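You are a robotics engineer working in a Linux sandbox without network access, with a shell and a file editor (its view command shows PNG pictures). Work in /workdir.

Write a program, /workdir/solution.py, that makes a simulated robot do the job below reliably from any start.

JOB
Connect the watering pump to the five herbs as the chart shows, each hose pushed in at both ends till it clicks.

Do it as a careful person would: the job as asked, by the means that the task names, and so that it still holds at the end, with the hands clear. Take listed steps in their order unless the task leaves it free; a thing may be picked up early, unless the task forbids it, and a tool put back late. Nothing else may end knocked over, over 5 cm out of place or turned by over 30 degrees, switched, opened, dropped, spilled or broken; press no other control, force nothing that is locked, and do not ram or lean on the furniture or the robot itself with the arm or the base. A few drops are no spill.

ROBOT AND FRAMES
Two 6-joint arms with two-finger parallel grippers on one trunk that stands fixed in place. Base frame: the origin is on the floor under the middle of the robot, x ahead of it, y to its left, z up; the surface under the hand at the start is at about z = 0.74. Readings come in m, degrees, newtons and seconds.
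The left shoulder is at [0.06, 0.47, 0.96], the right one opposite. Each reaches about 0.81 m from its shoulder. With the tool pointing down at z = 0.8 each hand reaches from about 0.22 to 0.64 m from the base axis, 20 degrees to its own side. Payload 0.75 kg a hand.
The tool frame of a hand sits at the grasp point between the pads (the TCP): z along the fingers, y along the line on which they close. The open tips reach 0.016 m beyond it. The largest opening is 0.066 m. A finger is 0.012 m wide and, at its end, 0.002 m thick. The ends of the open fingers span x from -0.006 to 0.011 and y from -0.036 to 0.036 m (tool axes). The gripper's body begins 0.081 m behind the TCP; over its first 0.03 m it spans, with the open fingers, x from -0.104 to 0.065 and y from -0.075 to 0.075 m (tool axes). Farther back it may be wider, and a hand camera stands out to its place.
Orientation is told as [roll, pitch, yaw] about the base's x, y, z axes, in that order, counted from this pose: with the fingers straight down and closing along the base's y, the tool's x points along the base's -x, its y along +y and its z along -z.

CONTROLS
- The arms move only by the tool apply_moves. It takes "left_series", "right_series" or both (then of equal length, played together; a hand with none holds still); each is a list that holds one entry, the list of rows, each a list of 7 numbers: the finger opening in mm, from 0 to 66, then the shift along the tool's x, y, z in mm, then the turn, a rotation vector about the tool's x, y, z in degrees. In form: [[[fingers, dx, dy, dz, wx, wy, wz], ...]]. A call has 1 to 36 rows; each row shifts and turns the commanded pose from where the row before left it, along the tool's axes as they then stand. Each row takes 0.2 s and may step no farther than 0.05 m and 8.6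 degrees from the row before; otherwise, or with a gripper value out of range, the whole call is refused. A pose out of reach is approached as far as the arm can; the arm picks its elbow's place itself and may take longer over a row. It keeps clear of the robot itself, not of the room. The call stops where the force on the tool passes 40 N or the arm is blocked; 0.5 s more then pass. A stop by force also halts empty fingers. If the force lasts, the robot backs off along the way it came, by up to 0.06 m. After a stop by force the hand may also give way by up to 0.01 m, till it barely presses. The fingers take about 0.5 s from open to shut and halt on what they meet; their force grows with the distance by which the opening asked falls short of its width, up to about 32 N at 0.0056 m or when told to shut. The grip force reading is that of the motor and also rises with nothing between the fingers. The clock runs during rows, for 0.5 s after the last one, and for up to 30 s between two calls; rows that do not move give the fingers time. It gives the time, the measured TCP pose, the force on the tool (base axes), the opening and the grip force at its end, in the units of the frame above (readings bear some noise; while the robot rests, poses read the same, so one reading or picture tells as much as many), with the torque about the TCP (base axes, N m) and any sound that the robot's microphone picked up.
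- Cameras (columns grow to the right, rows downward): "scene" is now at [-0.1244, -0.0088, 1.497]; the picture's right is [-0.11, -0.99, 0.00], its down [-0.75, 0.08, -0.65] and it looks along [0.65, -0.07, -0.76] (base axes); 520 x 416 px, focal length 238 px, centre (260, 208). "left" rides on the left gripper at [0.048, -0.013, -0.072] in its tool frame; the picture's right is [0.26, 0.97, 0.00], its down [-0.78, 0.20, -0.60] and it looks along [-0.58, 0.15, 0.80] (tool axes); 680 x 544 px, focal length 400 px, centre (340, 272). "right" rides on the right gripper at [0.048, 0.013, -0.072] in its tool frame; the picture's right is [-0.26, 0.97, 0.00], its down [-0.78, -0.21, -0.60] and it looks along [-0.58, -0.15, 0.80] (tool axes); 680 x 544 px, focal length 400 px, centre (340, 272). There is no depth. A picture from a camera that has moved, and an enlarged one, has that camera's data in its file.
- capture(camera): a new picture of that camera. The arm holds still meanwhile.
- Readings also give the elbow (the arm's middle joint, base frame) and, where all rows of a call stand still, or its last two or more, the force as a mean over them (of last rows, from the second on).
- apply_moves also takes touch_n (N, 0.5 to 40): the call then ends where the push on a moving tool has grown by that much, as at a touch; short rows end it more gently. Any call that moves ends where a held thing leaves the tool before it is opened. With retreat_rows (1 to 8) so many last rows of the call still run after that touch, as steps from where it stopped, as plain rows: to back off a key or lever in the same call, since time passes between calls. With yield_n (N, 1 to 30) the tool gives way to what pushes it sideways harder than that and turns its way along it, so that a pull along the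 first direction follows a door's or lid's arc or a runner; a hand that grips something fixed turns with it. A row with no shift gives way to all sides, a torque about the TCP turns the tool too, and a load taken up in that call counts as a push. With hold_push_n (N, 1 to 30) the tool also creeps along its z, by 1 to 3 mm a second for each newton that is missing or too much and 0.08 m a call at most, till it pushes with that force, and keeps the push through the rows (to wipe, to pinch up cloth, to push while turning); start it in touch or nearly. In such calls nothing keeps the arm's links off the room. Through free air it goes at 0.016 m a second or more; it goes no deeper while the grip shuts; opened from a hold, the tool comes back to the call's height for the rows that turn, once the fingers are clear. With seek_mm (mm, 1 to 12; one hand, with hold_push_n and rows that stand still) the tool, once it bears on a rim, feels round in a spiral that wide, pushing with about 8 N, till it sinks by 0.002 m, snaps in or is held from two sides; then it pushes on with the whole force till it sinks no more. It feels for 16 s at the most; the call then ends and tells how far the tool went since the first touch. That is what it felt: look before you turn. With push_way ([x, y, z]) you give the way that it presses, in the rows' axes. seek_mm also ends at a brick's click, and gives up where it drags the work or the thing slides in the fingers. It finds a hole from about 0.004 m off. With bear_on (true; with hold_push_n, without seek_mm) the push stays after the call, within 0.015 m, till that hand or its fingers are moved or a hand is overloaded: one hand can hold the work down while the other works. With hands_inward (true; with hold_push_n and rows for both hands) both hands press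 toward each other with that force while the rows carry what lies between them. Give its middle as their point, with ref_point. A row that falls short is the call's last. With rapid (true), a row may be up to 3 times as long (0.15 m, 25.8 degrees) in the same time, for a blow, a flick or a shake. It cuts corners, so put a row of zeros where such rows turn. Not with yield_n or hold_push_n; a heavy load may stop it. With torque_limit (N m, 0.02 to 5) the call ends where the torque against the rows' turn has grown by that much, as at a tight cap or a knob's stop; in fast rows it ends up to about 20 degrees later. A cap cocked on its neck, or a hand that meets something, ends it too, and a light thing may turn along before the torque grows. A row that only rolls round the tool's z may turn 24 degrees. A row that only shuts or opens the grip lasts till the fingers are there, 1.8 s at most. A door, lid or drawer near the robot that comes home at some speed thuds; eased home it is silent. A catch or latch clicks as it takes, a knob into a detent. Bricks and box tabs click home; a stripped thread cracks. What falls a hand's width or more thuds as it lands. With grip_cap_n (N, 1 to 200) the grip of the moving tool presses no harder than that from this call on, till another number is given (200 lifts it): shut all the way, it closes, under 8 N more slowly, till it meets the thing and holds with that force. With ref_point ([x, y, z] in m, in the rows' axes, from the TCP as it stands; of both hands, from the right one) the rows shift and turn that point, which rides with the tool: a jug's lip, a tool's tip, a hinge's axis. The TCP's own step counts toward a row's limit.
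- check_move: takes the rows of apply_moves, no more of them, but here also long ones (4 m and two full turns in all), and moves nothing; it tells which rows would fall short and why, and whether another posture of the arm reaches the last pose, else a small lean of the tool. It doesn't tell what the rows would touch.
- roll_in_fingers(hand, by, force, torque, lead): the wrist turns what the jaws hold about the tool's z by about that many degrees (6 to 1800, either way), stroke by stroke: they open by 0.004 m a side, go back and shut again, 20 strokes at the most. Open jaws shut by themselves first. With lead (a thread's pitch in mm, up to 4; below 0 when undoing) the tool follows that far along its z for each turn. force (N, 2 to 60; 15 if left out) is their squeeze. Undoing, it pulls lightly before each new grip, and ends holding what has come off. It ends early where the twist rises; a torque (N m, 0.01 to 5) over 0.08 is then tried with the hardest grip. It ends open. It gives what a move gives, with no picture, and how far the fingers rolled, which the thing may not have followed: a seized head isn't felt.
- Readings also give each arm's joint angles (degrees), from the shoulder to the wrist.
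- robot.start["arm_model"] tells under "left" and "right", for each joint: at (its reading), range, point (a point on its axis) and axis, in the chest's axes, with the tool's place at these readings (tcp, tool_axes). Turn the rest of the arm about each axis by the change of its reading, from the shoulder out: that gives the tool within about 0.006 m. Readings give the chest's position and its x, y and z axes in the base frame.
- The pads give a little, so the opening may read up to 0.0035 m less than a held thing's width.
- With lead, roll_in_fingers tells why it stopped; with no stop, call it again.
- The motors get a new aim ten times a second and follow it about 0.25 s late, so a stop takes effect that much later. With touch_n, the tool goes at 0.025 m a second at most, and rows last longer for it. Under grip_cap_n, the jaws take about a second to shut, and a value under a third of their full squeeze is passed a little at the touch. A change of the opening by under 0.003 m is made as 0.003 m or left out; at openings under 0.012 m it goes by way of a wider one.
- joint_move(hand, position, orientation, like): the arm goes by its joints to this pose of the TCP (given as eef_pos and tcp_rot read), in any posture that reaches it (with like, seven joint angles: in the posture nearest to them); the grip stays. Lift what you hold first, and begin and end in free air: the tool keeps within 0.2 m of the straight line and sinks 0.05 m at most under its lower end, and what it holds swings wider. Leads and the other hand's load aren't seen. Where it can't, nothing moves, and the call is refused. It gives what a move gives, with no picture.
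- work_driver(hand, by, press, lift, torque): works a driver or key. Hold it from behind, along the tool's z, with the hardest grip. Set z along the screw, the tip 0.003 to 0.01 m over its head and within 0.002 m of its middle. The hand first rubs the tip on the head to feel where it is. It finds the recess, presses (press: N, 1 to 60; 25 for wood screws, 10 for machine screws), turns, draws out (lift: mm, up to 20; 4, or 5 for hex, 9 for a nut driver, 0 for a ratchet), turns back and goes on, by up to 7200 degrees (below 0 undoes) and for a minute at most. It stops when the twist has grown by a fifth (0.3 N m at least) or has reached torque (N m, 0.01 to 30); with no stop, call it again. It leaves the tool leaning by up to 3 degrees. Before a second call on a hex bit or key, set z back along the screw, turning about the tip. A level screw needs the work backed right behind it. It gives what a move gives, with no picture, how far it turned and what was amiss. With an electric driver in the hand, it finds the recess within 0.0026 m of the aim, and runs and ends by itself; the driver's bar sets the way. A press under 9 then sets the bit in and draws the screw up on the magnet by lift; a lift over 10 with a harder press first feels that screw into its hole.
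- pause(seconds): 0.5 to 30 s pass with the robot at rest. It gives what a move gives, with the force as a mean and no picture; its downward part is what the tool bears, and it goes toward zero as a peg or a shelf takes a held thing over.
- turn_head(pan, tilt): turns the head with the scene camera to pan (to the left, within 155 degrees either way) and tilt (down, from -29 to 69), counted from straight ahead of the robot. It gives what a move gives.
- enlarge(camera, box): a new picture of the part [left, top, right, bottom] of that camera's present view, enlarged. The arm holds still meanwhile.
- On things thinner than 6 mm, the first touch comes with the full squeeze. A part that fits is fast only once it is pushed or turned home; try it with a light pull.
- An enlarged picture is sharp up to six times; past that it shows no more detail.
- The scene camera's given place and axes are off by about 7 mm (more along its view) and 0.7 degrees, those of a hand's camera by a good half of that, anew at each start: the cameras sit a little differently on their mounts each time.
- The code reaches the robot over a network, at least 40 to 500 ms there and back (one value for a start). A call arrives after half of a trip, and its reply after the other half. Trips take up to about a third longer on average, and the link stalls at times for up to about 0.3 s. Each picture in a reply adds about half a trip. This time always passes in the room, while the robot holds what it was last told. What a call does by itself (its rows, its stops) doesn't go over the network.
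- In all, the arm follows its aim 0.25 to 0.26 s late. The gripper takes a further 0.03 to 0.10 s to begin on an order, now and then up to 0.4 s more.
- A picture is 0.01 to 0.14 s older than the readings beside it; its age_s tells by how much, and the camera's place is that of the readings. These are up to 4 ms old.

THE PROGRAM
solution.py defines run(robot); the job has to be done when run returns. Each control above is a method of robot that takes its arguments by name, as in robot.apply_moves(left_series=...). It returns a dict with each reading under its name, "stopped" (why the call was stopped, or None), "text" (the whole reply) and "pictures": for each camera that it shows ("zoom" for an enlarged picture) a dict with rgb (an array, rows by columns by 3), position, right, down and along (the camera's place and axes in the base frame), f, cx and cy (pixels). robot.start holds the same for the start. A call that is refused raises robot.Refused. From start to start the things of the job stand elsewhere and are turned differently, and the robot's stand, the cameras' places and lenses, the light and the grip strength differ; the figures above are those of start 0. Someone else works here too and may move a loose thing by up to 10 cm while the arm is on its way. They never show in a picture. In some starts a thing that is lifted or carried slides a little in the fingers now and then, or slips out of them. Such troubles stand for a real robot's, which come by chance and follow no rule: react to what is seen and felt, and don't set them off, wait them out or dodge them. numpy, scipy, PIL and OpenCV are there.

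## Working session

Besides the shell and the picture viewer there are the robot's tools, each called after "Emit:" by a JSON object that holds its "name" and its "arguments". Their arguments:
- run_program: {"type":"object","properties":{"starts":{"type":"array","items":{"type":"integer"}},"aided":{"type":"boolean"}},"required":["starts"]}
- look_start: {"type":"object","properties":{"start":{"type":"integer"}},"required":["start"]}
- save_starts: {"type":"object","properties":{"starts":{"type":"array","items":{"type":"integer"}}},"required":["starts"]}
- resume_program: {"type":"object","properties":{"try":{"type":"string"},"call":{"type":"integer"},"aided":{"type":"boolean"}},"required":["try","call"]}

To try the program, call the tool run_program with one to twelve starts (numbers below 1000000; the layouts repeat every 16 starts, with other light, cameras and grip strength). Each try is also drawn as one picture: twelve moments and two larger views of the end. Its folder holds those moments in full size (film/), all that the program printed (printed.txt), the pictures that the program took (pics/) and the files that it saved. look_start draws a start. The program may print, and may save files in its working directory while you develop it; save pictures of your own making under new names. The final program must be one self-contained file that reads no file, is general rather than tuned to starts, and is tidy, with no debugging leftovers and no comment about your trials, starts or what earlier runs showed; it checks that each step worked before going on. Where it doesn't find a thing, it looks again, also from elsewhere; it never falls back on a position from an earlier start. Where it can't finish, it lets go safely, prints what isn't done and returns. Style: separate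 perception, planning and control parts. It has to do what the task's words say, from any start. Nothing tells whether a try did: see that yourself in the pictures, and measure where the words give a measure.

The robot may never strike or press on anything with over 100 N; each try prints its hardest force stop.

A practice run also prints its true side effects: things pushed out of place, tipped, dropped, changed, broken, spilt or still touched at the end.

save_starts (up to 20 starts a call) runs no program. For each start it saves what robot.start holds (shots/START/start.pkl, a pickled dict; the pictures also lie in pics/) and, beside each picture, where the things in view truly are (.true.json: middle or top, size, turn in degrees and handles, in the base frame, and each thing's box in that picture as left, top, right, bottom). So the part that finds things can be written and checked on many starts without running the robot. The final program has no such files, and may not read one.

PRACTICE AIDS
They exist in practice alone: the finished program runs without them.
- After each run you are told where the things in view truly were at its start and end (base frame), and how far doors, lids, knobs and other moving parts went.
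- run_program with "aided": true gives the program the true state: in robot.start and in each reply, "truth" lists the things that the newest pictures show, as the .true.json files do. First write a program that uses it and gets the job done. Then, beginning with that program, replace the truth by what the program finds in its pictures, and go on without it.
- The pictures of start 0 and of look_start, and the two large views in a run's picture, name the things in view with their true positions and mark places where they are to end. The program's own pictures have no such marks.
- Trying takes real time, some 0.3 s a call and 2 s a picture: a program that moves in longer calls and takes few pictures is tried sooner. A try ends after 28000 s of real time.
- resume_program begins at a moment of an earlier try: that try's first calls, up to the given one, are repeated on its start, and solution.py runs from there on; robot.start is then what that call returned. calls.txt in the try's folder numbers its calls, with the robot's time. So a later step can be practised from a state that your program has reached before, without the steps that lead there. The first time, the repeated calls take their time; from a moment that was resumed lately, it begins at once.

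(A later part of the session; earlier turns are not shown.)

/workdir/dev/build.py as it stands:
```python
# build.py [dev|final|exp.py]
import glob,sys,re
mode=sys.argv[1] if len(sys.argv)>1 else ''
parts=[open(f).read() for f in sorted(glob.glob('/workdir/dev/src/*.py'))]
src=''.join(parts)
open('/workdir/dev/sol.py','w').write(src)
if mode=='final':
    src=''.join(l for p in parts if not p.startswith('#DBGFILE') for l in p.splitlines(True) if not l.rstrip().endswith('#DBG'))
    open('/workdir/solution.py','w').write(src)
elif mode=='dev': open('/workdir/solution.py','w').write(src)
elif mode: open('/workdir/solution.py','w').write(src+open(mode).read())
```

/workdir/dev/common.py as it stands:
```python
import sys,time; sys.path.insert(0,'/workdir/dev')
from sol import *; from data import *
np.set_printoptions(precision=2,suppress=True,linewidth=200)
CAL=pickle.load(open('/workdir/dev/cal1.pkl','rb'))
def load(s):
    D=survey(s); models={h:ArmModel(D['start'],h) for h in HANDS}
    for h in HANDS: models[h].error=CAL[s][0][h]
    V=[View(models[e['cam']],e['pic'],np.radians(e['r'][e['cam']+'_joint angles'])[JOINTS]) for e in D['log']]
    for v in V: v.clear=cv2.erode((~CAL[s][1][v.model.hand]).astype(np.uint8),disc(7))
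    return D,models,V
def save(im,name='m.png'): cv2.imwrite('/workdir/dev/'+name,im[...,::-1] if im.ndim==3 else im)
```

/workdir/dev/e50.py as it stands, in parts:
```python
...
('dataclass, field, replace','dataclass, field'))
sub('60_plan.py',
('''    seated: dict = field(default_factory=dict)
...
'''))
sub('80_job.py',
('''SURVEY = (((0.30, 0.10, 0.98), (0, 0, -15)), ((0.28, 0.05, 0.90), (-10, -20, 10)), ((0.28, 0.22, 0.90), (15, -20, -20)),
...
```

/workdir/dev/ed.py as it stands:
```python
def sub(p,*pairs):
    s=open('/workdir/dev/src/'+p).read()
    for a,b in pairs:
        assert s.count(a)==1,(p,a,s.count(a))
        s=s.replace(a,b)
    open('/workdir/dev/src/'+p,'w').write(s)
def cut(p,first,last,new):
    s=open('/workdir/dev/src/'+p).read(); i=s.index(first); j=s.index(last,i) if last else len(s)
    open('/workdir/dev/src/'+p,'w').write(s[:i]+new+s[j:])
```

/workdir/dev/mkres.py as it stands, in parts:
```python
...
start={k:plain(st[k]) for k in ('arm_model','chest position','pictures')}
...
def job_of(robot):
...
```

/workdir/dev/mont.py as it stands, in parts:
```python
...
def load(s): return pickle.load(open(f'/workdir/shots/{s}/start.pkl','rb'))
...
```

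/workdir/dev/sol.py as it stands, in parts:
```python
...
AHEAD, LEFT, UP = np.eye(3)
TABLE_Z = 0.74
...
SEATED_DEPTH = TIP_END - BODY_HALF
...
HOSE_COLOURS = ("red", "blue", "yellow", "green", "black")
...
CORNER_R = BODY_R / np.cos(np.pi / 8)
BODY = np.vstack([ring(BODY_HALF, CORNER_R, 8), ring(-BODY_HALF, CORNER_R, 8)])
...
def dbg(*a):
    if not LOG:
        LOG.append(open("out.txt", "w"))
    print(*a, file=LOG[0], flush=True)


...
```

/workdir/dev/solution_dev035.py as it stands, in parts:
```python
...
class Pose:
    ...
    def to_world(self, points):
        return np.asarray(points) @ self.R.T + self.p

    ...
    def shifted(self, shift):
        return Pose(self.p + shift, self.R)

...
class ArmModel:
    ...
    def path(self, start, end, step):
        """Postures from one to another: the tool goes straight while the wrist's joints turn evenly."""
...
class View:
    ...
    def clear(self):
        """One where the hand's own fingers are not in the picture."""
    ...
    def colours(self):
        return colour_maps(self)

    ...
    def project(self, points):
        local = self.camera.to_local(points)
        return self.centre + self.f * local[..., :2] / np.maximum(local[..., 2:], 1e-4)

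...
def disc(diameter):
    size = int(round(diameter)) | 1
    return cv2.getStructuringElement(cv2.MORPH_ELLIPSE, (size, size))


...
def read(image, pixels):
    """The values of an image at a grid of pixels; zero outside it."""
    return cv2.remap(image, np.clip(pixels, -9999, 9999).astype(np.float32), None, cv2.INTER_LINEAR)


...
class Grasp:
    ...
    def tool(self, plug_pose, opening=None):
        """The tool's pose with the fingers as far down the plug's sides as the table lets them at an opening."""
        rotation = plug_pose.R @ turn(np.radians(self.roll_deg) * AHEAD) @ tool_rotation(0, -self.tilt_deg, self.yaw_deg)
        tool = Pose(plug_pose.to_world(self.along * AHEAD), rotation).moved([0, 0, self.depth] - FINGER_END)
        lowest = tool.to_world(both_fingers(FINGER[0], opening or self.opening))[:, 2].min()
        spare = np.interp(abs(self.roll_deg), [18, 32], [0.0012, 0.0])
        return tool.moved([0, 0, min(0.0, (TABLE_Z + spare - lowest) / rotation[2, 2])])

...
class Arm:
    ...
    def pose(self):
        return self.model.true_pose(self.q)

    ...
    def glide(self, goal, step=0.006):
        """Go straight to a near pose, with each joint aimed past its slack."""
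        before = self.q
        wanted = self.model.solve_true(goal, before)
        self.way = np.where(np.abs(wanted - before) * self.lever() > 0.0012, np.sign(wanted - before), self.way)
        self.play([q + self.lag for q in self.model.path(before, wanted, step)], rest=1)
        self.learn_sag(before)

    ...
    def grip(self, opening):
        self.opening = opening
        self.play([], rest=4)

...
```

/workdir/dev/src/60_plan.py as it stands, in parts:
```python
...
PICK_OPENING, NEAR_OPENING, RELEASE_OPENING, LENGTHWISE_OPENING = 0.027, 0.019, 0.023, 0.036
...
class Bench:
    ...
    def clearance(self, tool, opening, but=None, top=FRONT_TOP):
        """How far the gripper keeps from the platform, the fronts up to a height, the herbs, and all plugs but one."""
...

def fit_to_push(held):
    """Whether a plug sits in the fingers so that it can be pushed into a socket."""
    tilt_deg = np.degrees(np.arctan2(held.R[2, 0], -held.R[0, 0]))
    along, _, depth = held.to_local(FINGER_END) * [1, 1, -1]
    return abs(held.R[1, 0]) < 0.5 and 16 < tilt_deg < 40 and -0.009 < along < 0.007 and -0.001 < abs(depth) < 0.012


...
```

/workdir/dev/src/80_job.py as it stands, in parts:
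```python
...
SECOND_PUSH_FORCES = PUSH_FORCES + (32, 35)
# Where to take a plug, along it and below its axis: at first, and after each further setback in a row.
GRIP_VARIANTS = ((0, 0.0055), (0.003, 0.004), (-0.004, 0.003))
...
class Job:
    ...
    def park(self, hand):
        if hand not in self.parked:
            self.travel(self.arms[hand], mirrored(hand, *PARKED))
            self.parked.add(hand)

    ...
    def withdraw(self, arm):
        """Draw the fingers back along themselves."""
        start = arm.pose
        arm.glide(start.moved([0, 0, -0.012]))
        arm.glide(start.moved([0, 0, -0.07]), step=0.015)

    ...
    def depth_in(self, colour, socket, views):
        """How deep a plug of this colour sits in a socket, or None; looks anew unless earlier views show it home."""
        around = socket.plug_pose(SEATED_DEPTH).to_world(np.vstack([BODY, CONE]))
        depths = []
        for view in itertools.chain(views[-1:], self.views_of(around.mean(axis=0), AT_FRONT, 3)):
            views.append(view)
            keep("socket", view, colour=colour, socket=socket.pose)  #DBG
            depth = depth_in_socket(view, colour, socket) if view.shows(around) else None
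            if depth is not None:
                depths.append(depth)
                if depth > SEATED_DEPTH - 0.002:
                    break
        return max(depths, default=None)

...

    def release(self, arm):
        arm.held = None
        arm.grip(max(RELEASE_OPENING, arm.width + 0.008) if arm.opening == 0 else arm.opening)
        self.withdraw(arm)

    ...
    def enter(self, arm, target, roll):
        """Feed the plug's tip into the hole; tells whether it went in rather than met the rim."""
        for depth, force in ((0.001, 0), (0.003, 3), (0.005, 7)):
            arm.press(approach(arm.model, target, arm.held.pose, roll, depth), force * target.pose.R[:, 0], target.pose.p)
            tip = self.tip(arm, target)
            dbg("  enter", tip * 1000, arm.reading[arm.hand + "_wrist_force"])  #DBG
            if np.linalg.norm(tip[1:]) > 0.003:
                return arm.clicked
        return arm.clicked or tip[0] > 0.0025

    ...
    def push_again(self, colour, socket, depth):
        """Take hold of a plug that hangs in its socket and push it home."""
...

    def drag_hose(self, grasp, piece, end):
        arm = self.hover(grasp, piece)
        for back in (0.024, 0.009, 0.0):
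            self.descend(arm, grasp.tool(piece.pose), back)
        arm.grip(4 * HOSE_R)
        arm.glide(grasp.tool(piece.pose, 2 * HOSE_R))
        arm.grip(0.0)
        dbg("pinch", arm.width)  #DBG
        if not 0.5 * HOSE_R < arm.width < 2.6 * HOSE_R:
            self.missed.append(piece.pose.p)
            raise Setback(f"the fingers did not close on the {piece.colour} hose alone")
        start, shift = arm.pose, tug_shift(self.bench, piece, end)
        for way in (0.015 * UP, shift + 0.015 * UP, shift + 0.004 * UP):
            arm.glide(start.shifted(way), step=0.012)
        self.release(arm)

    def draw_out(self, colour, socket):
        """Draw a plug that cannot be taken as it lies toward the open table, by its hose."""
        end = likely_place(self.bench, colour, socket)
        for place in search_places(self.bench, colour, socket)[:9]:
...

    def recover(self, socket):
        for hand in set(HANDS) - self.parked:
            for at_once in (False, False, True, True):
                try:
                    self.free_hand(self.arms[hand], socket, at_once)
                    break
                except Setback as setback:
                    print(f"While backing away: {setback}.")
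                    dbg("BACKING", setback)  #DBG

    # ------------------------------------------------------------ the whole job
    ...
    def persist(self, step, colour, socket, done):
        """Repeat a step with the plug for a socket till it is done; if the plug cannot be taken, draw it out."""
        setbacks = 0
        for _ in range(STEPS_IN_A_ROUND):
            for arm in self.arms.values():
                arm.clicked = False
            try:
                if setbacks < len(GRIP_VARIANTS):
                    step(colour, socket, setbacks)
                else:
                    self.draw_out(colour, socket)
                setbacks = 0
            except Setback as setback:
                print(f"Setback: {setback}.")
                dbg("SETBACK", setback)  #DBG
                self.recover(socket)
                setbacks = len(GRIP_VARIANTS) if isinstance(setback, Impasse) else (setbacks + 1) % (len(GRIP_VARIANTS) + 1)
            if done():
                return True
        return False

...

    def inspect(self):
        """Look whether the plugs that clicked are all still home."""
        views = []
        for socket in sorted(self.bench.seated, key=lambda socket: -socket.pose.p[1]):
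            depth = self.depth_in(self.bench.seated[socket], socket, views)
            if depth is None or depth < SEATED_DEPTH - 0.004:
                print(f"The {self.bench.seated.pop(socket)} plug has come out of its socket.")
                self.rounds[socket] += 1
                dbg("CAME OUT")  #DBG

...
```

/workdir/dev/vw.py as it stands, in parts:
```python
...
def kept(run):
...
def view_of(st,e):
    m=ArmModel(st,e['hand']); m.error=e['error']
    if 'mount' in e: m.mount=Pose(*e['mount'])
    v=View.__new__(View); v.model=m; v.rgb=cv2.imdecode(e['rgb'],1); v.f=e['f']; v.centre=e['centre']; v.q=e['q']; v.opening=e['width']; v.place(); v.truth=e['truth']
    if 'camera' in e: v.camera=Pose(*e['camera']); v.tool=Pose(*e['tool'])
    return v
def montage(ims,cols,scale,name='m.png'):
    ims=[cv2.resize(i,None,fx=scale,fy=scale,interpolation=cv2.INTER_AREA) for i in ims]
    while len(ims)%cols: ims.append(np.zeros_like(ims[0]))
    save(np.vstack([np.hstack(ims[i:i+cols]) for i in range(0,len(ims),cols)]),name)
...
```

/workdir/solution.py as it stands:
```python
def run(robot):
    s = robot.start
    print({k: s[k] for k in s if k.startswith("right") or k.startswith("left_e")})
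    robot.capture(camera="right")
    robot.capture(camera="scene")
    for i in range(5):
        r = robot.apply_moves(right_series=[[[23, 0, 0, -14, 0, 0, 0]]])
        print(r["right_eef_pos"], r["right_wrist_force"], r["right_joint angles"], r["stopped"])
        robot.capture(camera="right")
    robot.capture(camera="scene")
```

View /workdir/dev/m.png

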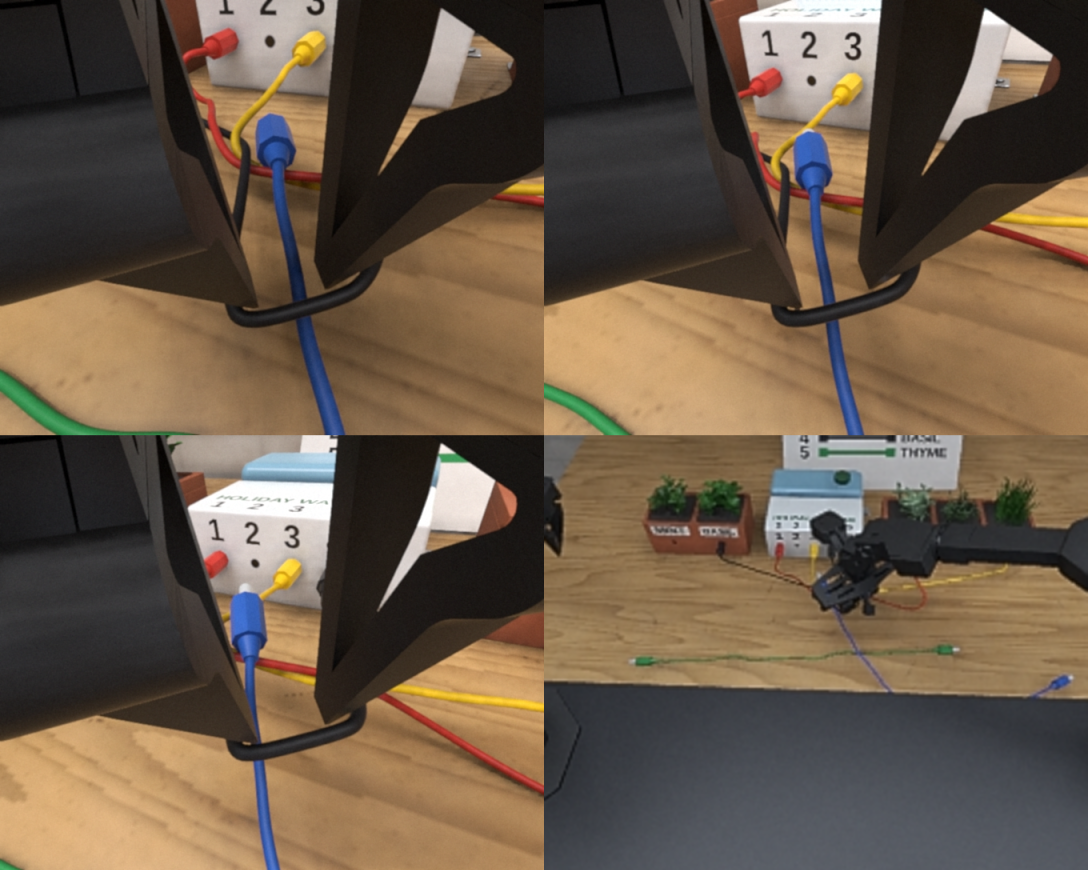

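```bash
cd /workdir/dev; python build.py; cat > t55.py <<'E'
from vw import *
sol.dbg=lambda *a: None
def cover(v,colour,pose):
    mask=np.zeros(v.clear.shape,np.uint8)
    hull=cv2.convexHull(v.project(pose.to_world(BODY)).astype(np.float32)); cv2.fillConvexPoly(mask,np.round(hull).astype(np.int32),1)
    mask=cv2.erode(mask,disc(5))*v.clear
    return {c:float(v.colours[c][mask>0].mean()) for c in HOSE_COLOURS}
R=[]
for d in sorted(glob.glob('/workdir/runs/03[0-5]_*')):
    if not os.path.exists(d+'/views.pkl'): continue
    RUN=os.path.basename(d)
    try: st,K=kept(RUN)
    except Exception as e: print(RUN,e); continue
    for n,e in K.items():
        if e['kind']=='held' and K.get(n-1,{}).get('kind')=='hover':
            v=view_of(st,e); R.append((RUN,n,e['colour'],cover(v,e['colour'],v.tool@Pose(*e['held']))))
pickle.dump(R,open('t55.pkl','wb'))
print(len(R))
for col in HOSE_COLOURS:
    for o in HOSE_COLOURS:
        x=np.array([r[3][o] for r in R if r[2]==col]); print(col,o,np.round(np.percentile(x,[5,50,90,97,100]),2).tolist())
E
time python t55.py
```

```text
Traceback (most recent call last):
  File "/workdir/dev/t55.py", line 10, in <module>
    if not os.path.exists(d+'/views.pkl'): continue
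           ^^
NameError: name 'os' is not defined. Did you forget to import 'os'?

real	0m1.123s
user	0m0.871s
sys	0m0.132s
```

```bash
cd /workdir/dev; sed -i '1a import os' t55.py; time python t55.py
```

```text
400
red red [0.7, 0.97, 1.0, 1.0, 1.0]
red blue [0.0, 0.0, 0.0, 0.0, 0.0]
red yellow [0.0, 0.0, 0.0, 0.0, 0.0]
red green [0.0, 0.0, 0.0, 0.0, 0.0]
red black [0.0, 0.0, 0.02, 0.03, 0.07]
blue red [0.0, 0.0, 0.0, 0.0, 0.23]
blue blue [0.8, 0.92, 0.98, 0.99, 1.0]
blue yellow [0.0, 0.0, 0.0, 0.0, 0.05]
blue green [0.0, 0.0, 0.0, 0.0, 0.0]
blue black [0.01, 0.06, 0.15, 0.18, 0.22]
yellow red [0.0, 0.0, 0.0, 0.0, 0.02]
yellow blue [0.0, 0.0, 0.0, 0.0, 0.0]
yellow yellow [0.68, 0.93, 0.98, 0.99, 0.99]
yellow green [0.0, 0.0, 0.0, 0.0, 0.1]
yellow black [0.0, 0.0, 0.02, 0.03, 0.06]
green red [0.0, 0.0, 0.0, 0.0, 0.0]
green blue [0.0, 0.0, 0.0, 0.0, 0.0]
green yellow [0.0, 0.02, 0.05, 0.08, 0.1]
green green [0.75, 0.92, 0.97, 0.98, 0.99]
green black [0.0, 0.02, 0.06, 0.09, 0.24]
black red [0.0, 0.0, 0.0, 0.01, 0.13]
black blue [0.0, 0.0, 0.0, 0.0, 0.01]
black yellow [0.0, 0.0, 0.01, 0.01, 0.01]
black green [0.0, 0.0, 0.0, 0.0, 0.0]
black black [0.72, 0.9, 0.98, 0.99, 0.99]
real	0m29.164s
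user	0m25.266s
sys	0m3.727s
```

```bash
cd /workdir/dev; cat > t56.py <<'E'
from vw import *
R=pickle.load(open('t55.pkl','rb'))
def sc(r): return max(v*(0.45 if c=='black' else 0.6 if (r[2],c)==('green','yellow') else 1) for c,v in r[3].items() if c!=r[2])
R.sort(key=lambda r:-sc(r)); ims=[]
for RUN,n,col,c in R[:18]:
    st,K=kept(RUN); v=view_of(st,K[n]); p=v.project(v.tool.to_world(K[n]['held'][0])).astype(int)
    im=cv2.getRectSubPix(v.rgb,(240,240),(float(p[0]),float(p[1])))[::-1,::-1]; im=np.clip(im*1.5,0,255).astype(np.uint8).copy()
    o=max((x for x in c if x!=col),key=lambda x:c[x]*(0.45 if x=='black' else 1))
    cv2.putText(im,'%s:%d %s %.2f'%(RUN.replace('_start','/'),n,o[:3],c[o]),(2,14),0,0.48,(255,255,255),1); ims.append(im)
montage(ims,6,0.9)
E
python t56.py
```

```text
(no output)
```

View /workdir/dev/m.png

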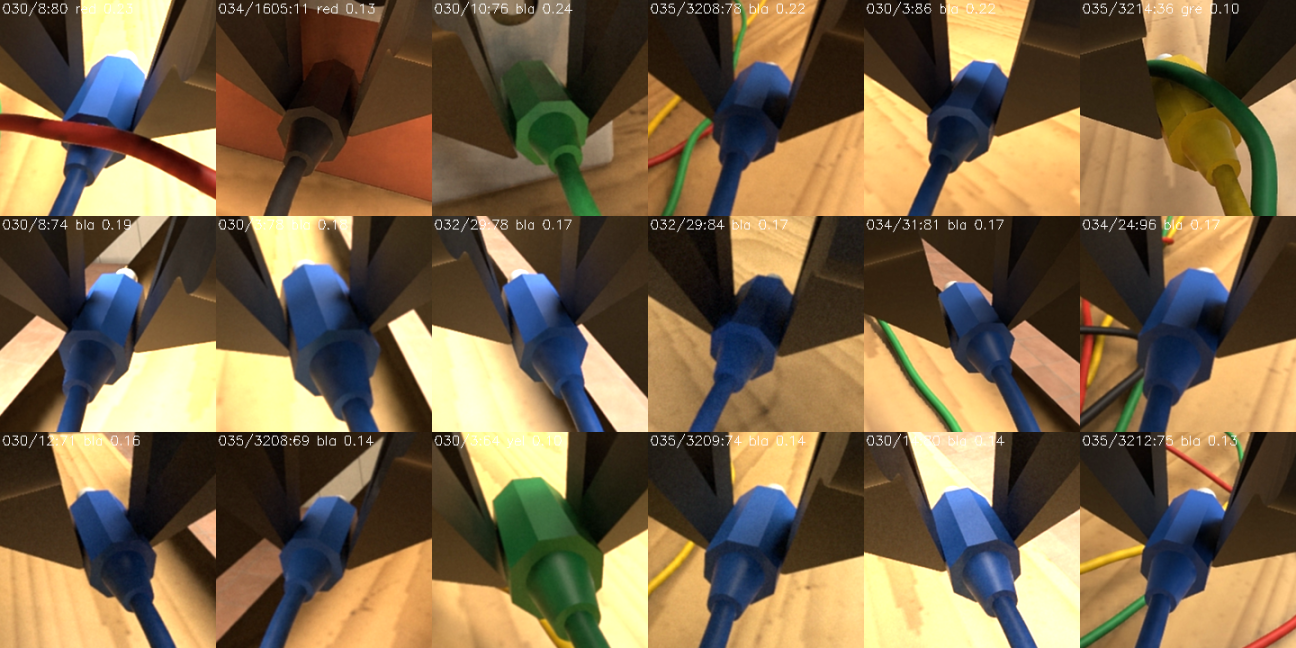

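```bash
cd /workdir/dev; python - <<'E'
import glob,re,numpy as np
ok=[];bad=[]
for f in sorted(glob.glob('/workdir/runs/03[0-5]_*/out.txt')):
    L=open(f).read().splitlines()
    for i,l in enumerate(L):
        if l.startswith('  enter') and L[i-1].startswith('  glide'):
            g=np.array(re.search(r'\[(.*?)\]',L[i-1]).group(1).split(),float)
            j=i
            while j<len(L) and (L[j].startswith(('  enter','SOUND'))): j+=1
            (bad if j<len(L) and L[j].startswith('RIM') else ok).append((round(float(np.hypot(g[1],g[2])),1),f.split('/')[3]))
print(len(ok),np.percentile([x for x,_ in ok],[50,90,99,100]),sorted(ok)[-6:])
print(len(bad),np.percentile([x for x,_ in bad],[50,75,90]),sorted(bad)[-16:])
E
```

```text
329 [0.7   1.    1.444 3.9  ] [(1.3, '034_start1615'), (1.3, '035_start3200'), (1.5, '034_start1606'), (1.9, '035_start3210'), (2.5, '030_start13'), (3.9, '030_start9')]
37 [2.1  3.7  4.82] [(2.5, '035_start3214'), (2.5, '035_start3215'), (2.9, '032_start17'), (3.2, '035_start3214'), (3.5, '032_start27'), (3.6, '035_start3214'), (3.7, '030_start9'), (3.7, '035_start3214'), (4.0, '034_start1606'), (4.0, '035_start3214'), (4.5, '034_start31'), (4.7, '035_start3214'), (5.0, '035_start3209'), (5.4, '030_start3'), (5.7, '030_start3'), (7.3, '035_start3213')]
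```

```bash
cd /workdir/dev; python - <<'E'
import glob,re,numpy as np,collections
H=collections.Counter()
for f in sorted(glob.glob('/workdir/runs/03[0-5]_*/out.txt')):
    t=open(f).read()
    if 'END' not in t or 'DONE' not in t: continue
    t=t[t.rindex('DONE'):]
    S=[(m[0],float(m[1].split()[0]),float(m[2])) for m in re.findall(r'in socket (\w+) \[(.*?)\] q (\S+)',t)]
    for c,d,q in S: H[d if q>0.3 else None]+=1
    if any(d<=-2 or q<=0.3 for c,d,q in S): print(f.split('/')[3],[(c[:3],d,q) for c,d,q in S if d<=-2 or q<=0.3],len(S))
print(sorted(H.items(),key=str))
E
```

```text
030_start3 [('bla', -2.0, 0.65)] 10
030_start8 [('bla', 1.5, 0.27), ('red', -3.0, 0.83), ('red', -2.0, 0.82)] 12
032_start26 [('bla', 2.0, 0.29), ('yel', -2.0, 0.56)] 11
032_start31 [('red', -1.5, 0.01), ('red', 1.0, 0.01), ('red', 4.0, 0.0)] 11
035_start3201 [('bla', -2.5, 0.68)] 11
035_start3213 [('blu', -2.0, 1.0)] 10
035_start3214 [('gre', -2.5, 0.85), ('gre', -3.0, 0.94), ('gre', -2.5, 0.76)] 12
035_start3215 [('bla', -2.0, 0.57)] 10
[(-0.5, 44), (-1.0, 37), (-1.5, 14), (-2.0, 5), (-2.5, 3), (-3.0, 2), (0.0, 74), (0.5, 83), (1.0, 47), (1.5, 12), (2.0, 8), (2.5, 2), (None, 5)]
```

```bash
cd /workdir/dev; python - <<'E'
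from ed import *
sub('60_plan.py',('''def fit_to_push(held):''','''def roomy_opening(bench, tool):
    """How wide to open from a plug in its socket, so as to rub neither it nor its neighbours."""
    return max(RELEASE_OPENING + np.array([0.0, 0.003, 0.006]),
               key=lambda opening: min(opening / 2 - CORNER_R, bench.clearance(tool, opening, top=TABLE_Z)))


def fit_to_push(held):'''))
sub('80_job.py',
('''    def release(self, arm):
        arm.held = None
        arm.grip(max(RELEASE_OPENING, arm.width + 0.008) if arm.opening == 0 else arm.opening)
''','''    def release(self, arm, opening=RELEASE_OPENING):
        arm.held = None
        arm.grip(max(opening, arm.width + 0.008) if arm.opening == 0 else arm.opening)
'''),
('''"_wrist_force"])  #DBG
        self.release(arm)
''','''"_wrist_force"], roomy_opening(self.bench, arm.pose))  #DBG
        self.release(arm, roomy_opening(self.bench, arm.pose))
'''),
('''    def drag_hose(self, grasp, piece, end):
''','''    def drag_hose(self, grasp, piece, end):
        """Pinch a hose and drag it; then ease back, so that any loop that the fingers have caught falls off."""
'''),
('''            arm.glide(start.shifted(way), step=0.012)
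        self.release(arm)
''','''            arm.glide(start.shifted(way), step=0.012)
        arm.grip(RELEASE_OPENING)
        for way in (shift + 0.022 * UP, 0.4 * shift + 0.04 * UP):
            arm.glide(start.shifted(way), step=0.012)
        self.withdraw(arm)
'''),
('''                if depth > SEATED_DEPTH - 0.002:
''','''                if depth > HOME_DEPTH:
'''),
('''    def inspect(self):
        """Look whether the plugs that clicked are all still home."""
        views = []
        for socket in sorted(self.bench.seated, key=lambda socket: -socket.pose.p[1]):
            depth = self.depth_in(self.bench.seated[socket], socket, views)
            if depth is None or depth < SEATED_DEPTH - 0.004:
''','''    def press_on(self, socket, depth):
        """Push a plug back that has crept a little way out of its socket; gives how deep it sits then."""
        colour = self.bench.seated.pop(socket)
        dbg("CREPT", colour, depth)  #DBG
        try:
            self.push_again(colour, socket, depth)
        except Setback as setback:
            self.recover(socket, setback)
        self.bench.seated[socket] = colour
        return self.depth_in(colour, socket, [])

    def inspect(self):
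        """Look whether the plugs that clicked are all still home."""
        views = []
        for socket in sorted(self.bench.seated, key=lambda socket: -socket.pose.p[1]):
            depth = self.depth_in(self.bench.seated[socket], socket, views)
            for _ in range(2):
                if depth is not None and CAUGHT_DEPTH < depth < HOME_DEPTH:
                    depth = self.press_on(socket, depth)
            if depth is None or depth < CAUGHT_DEPTH:
'''),
('''    def recover(self, socket):
''','''    def recover(self, socket, setback):
        print(f"Setback: {setback}.")
        dbg("SETBACK", setback)  #DBG
'''),
('''                except Setback as setback:
                    print(f"While backing away: {setback}.")
                    dbg("BACKING", setback)  #DBG
''','''                except Setback as hitch:
                    print(f"While backing away: {hitch}.")
                    dbg("BACKING", hitch)  #DBG
'''),
('''                print(f"Setback: {setback}.")
                dbg("SETBACK", setback)  #DBG
                self.recover(socket)
''','''                self.recover(socket, setback)
'''),
('''# Where to take a plug, along''','''# How deep a plug looks at the least when it is home, and while its catch still holds it.
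HOME_DEPTH, CAUGHT_DEPTH = SEATED_DEPTH - 0.0018, SEATED_DEPTH - 0.0048
# Where to take a plug, along'''))
E
python build.py; cat > exp_insp.py <<'E'

def run(robot):
    J = job_of(robot)
    J.parked.add("left")
    socket = J.bench.outlets[4]
    J.bench.seated[socket] = "green"
    J.visited.add(socket)
    J.inspect()
    print(J.bench.seated.values())
    J.park("right")
E
python mkres.py 035_start3214 exp_insp.py >/dev/null
```

```text
(no output)
```

Emit:
{"name": "resume_program", "arguments": {"try": "035_start3214", "call": 128, "aided": true}}

```text
start 3214: the program ran to its end; ended at 209 s after 7 calls; force stops 0; side effects: none; picture: runs/044_start3214/film.png
truly, at the start (base frame, m): red hose middle [0.428, 0.075, 0.747]; red plug middle [0.475, 0.349, 0.748], turned 174.0 degrees; red plug middle [0.387, -0.2, 0.748], turned -8.0 degrees; blue hose middle [0.306, -0.096, 0.743]; blue plug middle [0.338, 0.181, 0.748], turned 8.0 degrees; blue plug middle [0.274, -0.373, 0.748], turned 26.0 degrees; yellow hose middle [0.441, 0.078, 0.744]; yellow plug middle [0.483, -0.196, 0.748], turned 1.0 degrees; black hose middle [0.406, 0.007, 0.743]; black plug middle [0.376, 0.282, 0.748], turned 28.0 degrees; black plug middle [0.448, -0.266, 0.748], turned 18.0 degrees; green hose middle [0.448, -0.008, 0.744]; green plug middle [0.496, 0.262, 0.748], turned 21.0 degrees; green plug middle [0.397, -0.28, 0.748], turned 152.0 degrees
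truly, at the end (base frame, m): red hose middle [0.426, 0.075, 0.745]; red plug middle [0.469, 0.35, 0.748], turned -6.0 degrees; red plug middle [0.38, -0.2, 0.748], turned -8.0 degrees; blue plug middle [0.338, 0.181, 0.748], turned -6.0 degrees; blue plug middle [0.274, -0.373, 0.748], turned -6.0 degrees; yellow hose middle [0.441, 0.078, 0.745]; yellow plug middle [0.432, 0.352, 0.748], turned 172.0 degrees; black hose middle [0.405, 0.007, 0.743]; black plug middle [0.376, 0.282, 0.748], turned 6.0 degrees; green hose middle [0.452, -0.1, 0.755]; green plug middle [0.412, -0.308, 0.749], turned 2.0 degrees
dict_values(['green'])
```

```bash
cd /workdir/dev; d=$(ls -d ../runs/0*_start3214 | tail -1); echo $d; grep -vE "^sag|settle|refit" $d/out.txt | cut -c1-130
```

```text
../runs/044_start3214
  in socket green [-3.  1.  0.] q 0.79
  in socket green [-2.5  1.   0. ] q 0.75
  in socket green [-1.  0.  0.] q 0.71
```

```bash
cd /workdir/dev; python - <<'E'
from ed import *
sub('80_job.py',
('''                if depth > HOME_DEPTH:
                    break
        return max(depths, default=None)
''','''                if np.median(depths) > HOME_DEPTH:
                    break
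        return float(np.median(depths)) if depths else None
'''),
('''or None; looks anew unless earlier views show it home."""''','''or None; looks anew unless the last view shows it home."""'''))
E
python mkres.py 035_start3214 exp_insp.py >/dev/null
```

```text
(no output)
```

Emit:
{"name": "resume_program", "arguments": {"try": "035_start3214", "call": 128, "aided": true}}

```text
start 3214: the program ran to its end; ended at 276 s after 67 calls; force stops 1, the hardest at 40 N; side effects: none; picture: runs/045_start3214/film.png
truly, at the start (base frame, m): red hose middle [0.428, 0.075, 0.747]; red plug middle [0.475, 0.349, 0.748], turned 174.0 degrees; red plug middle [0.387, -0.2, 0.748], turned -8.0 degrees; blue hose middle [0.306, -0.096, 0.743]; blue plug middle [0.338, 0.181, 0.748], turned 8.0 degrees; blue plug middle [0.274, -0.373, 0.748], turned 26.0 degrees; yellow hose middle [0.441, 0.078, 0.744]; yellow plug middle [0.483, -0.196, 0.748], turned 1.0 degrees; black hose middle [0.406, 0.007, 0.743]; black plug middle [0.376, 0.282, 0.748], turned 28.0 degrees; black plug middle [0.448, -0.266, 0.748], turned 18.0 degrees; green hose middle [0.448, -0.008, 0.744]; green plug middle [0.496, 0.262, 0.748], turned 21.0 degrees; green plug middle [0.397, -0.28, 0.748], turned 152.0 degrees
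truly, at the end (base frame, m): red hose middle [0.426, 0.075, 0.745]; red plug middle [0.469, 0.35, 0.748], turned -6.0 degrees; red plug middle [0.38, -0.2, 0.748], turned -8.0 degrees; blue plug middle [0.338, 0.181, 0.748], turned -6.0 degrees; blue plug middle [0.274, -0.373, 0.748], turned -6.0 degrees; yellow hose middle [0.441, 0.078, 0.745]; yellow plug middle [0.432, 0.352, 0.748], turned 172.0 degrees; black hose middle [0.405, 0.007, 0.743]; black plug middle [0.376, 0.282, 0.748], turned 6.0 degrees; green hose middle [0.452, -0.1, 0.755]; green plug middle [0.415, -0.307, 0.749], turned 5.0 degrees
Setback: the right arm stopped: stopped in row 3 (right hand): the force on the tool passed its limit at 40 N (the readings are from after the stop); the commanded pose is now the measured one.
dict_values(['green'])
```

```bash
cd /workdir/dev; d=$(ls -d ../runs/0*_start3214 | tail -1); echo $d; grep -vE "^sag|settle|refit" $d/out.txt | cut -c1-130
```

```text
../runs/045_start3214
  in socket green [-2.  1.  0.] q 0.80
  in socket green [-3.  0.  0.] q 0.77
  in socket green [-2.  1.  0.] q 0.65
CREPT green 0.01000000000000001
pick sees [-0.5  1.   0. ] | truth-est [ 4.2 -3.   1. ] tilt 88 #4
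pick sees [ 0.  -0.4  0. ] | truth-est [ 4.2 -2.6  1. ] tilt 88 #5
down [-0.   0.6  0.3]
grip 0.0158 x 4.2 z 10.6 tilt 27.0
held x 4.1 z 9.7 tilt 28.5 q 0.27 w 0.0158 | truth-est [ 4.5 -2.7  0.8] tilt 88 #6
  push 5 [ 9.4  0.8 -0.7] [-18.3, -15.6, 5.9]
  push 11 [ 9.5  0.8 -0.8] [-22.2, -15.0, 4.1]
  push 16 [10.6  0.4 -1. ] [-13.7, 4.3, 3.1]
  push 20 [11.7  0.7 -1.1] [-16.8, 1.1, 1.0]
  push 23 [12.2  0.6 -1.1] [-24.8, -8.6, -0.3]
  push 26 [12.1  0.7 -0.9] [-30.5, -13.8, -1.0]
STOP right [512.3 -19.4 790.9] [-3.4, -4.4, 0.3] 0.0158
SETBACK the right arm stopped: stopped in row 3 (right hand): the force on the tool passed its limit at 40 N (the readings are fro
  in socket green [-2.  1.  0.] q 0.77
  in socket green [-2.5  1.   0. ] q 0.78
  in socket green [-1.5  1.   0. ] q 0.68
CREPT green 0.01000000000000001
pick sees [0.2 1.3 0. ] | truth-est [ 4.5 -2.3  0. ] tilt 89 #10
pick sees [0. 0. 0.] | truth-est [ 4.5 -2.3  0. ] tilt 89 #11
down [ 0.1 -0.3 -0.3]
grip 0.0158 x 3.5 z 10.4 tilt 27.0
held x 3.3 z 10.4 tilt 27.5 q 0.25 w 0.0158 | truth-est [ 4.3 -2.   0. ] tilt 89 #12
  push 5 [10.6  0.7 -0.5] [-7.2, 0.3, 4.3]
  push 11 [10.5  0.7 -0.5] [-17.8, -8.1, 3.3]
  push 16 [11.9  0.3 -0.6] [-15.8, 0.0, 1.1]
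  push 20 [12.7  0.3 -0.6] [-23.5, -9.3, 0.5]
  push 23 [12.8  0.3 -0.6] [-24.3, -7.1, 1.3]
  push 26 [12.9  0.4 -0.7] [-29.5, -13.8, -1.3]
  push 29 [13.   0.5 -0.7] [-26.2, -8.2, -1.2]
  push 32 [13.1  0.5 -0.8] [-19.9, 0.6, -0.5]
  push 35 [13.1  0.6 -0.8] [-31.7, -11.1, -0.6]
  relaxed [10.9  1.  -1. ] [-3.5, -1.1, 4.1] 0.028999999999999998
  in socket green [-2.5  1.   0. ] q 0.76
  in socket green [-2.5  1.   0. ] q 0.72
  in socket green [-1.  1.  0.] q 0.69
```

```bash
cd /workdir/dev; python - <<'E'
from vw import *
st,K=kept('045_start3214')
for n,e in K.items():
    print(n,e['kind'],[(t['centre'],t['yaw'],t['tilt']) for t in e['truth'] or [] if t['name']=='green plug' and t['centre'][0]>0.5])
E
grep -h "relaxed" -B1 /workdir/runs/035_*/out.txt | grep -v "^--" | python -c "
import sys,re,numpy as np
L=sys.stdin.read().splitlines(); D=[]
for a,b in zip(L[::2],L[1::2]):
    if 'push' in a:
        x=float(re.search(r'\[(.*?)\]',a).group(1).split()[0]); y=float(re.search(r'\[(.*?)\]',b).group(1).split()[0]); f=float(re.findall(r'\[(.*?)\]',b)[1].split(',')[0]); D.append((y-x,f))
D=np.array(D); print(len(D),np.percentile(D[:,0],[0,5,25,50,75,100]),np.percentile(D[:,1],[0,5,25,50,75,95,100]))"
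```

```text
1 socket [([0.515, -0.022, 0.781], 93.0, 88)]
2 socket [([0.515, -0.022, 0.781], 93.0, 88)]
3 socket [([0.515, -0.022, 0.781], 93.0, 88)]
4 hover [([0.515, -0.022, 0.781], 93.0, 88)]
5 hover [([0.515, -0.022, 0.781], 93.0, 88)]
6 held [([0.515, -0.022, 0.781], 93.0, 88)]
7 socket [([0.516, -0.021, 0.78], 90.0, 89)]
8 socket [([0.516, -0.021, 0.78], 90.0, 89)]
9 socket [([0.516, -0.021, 0.78], 90.0, 89)]
10 hover [([0.516, -0.021, 0.78], 90.0, 89)]
11 hover [([0.516, -0.021, 0.78], 90.0, 89)]
12 held [([0.516, -0.021, 0.78], 90.0, 89)]
13 socket [([0.515, -0.022, 0.781], 93.0, 88)]
14 socket [([0.515, -0.022, 0.781], 93.0, 88)]
15 socket [([0.515, -0.022, 0.781], 93.0, 88)]
96 [-0.9   -0.425 -0.2   -0.1    0.1    0.6  ] [-7.7   -4.7   -1.4   -0.25   1.325  3.925  5.6  ]
```

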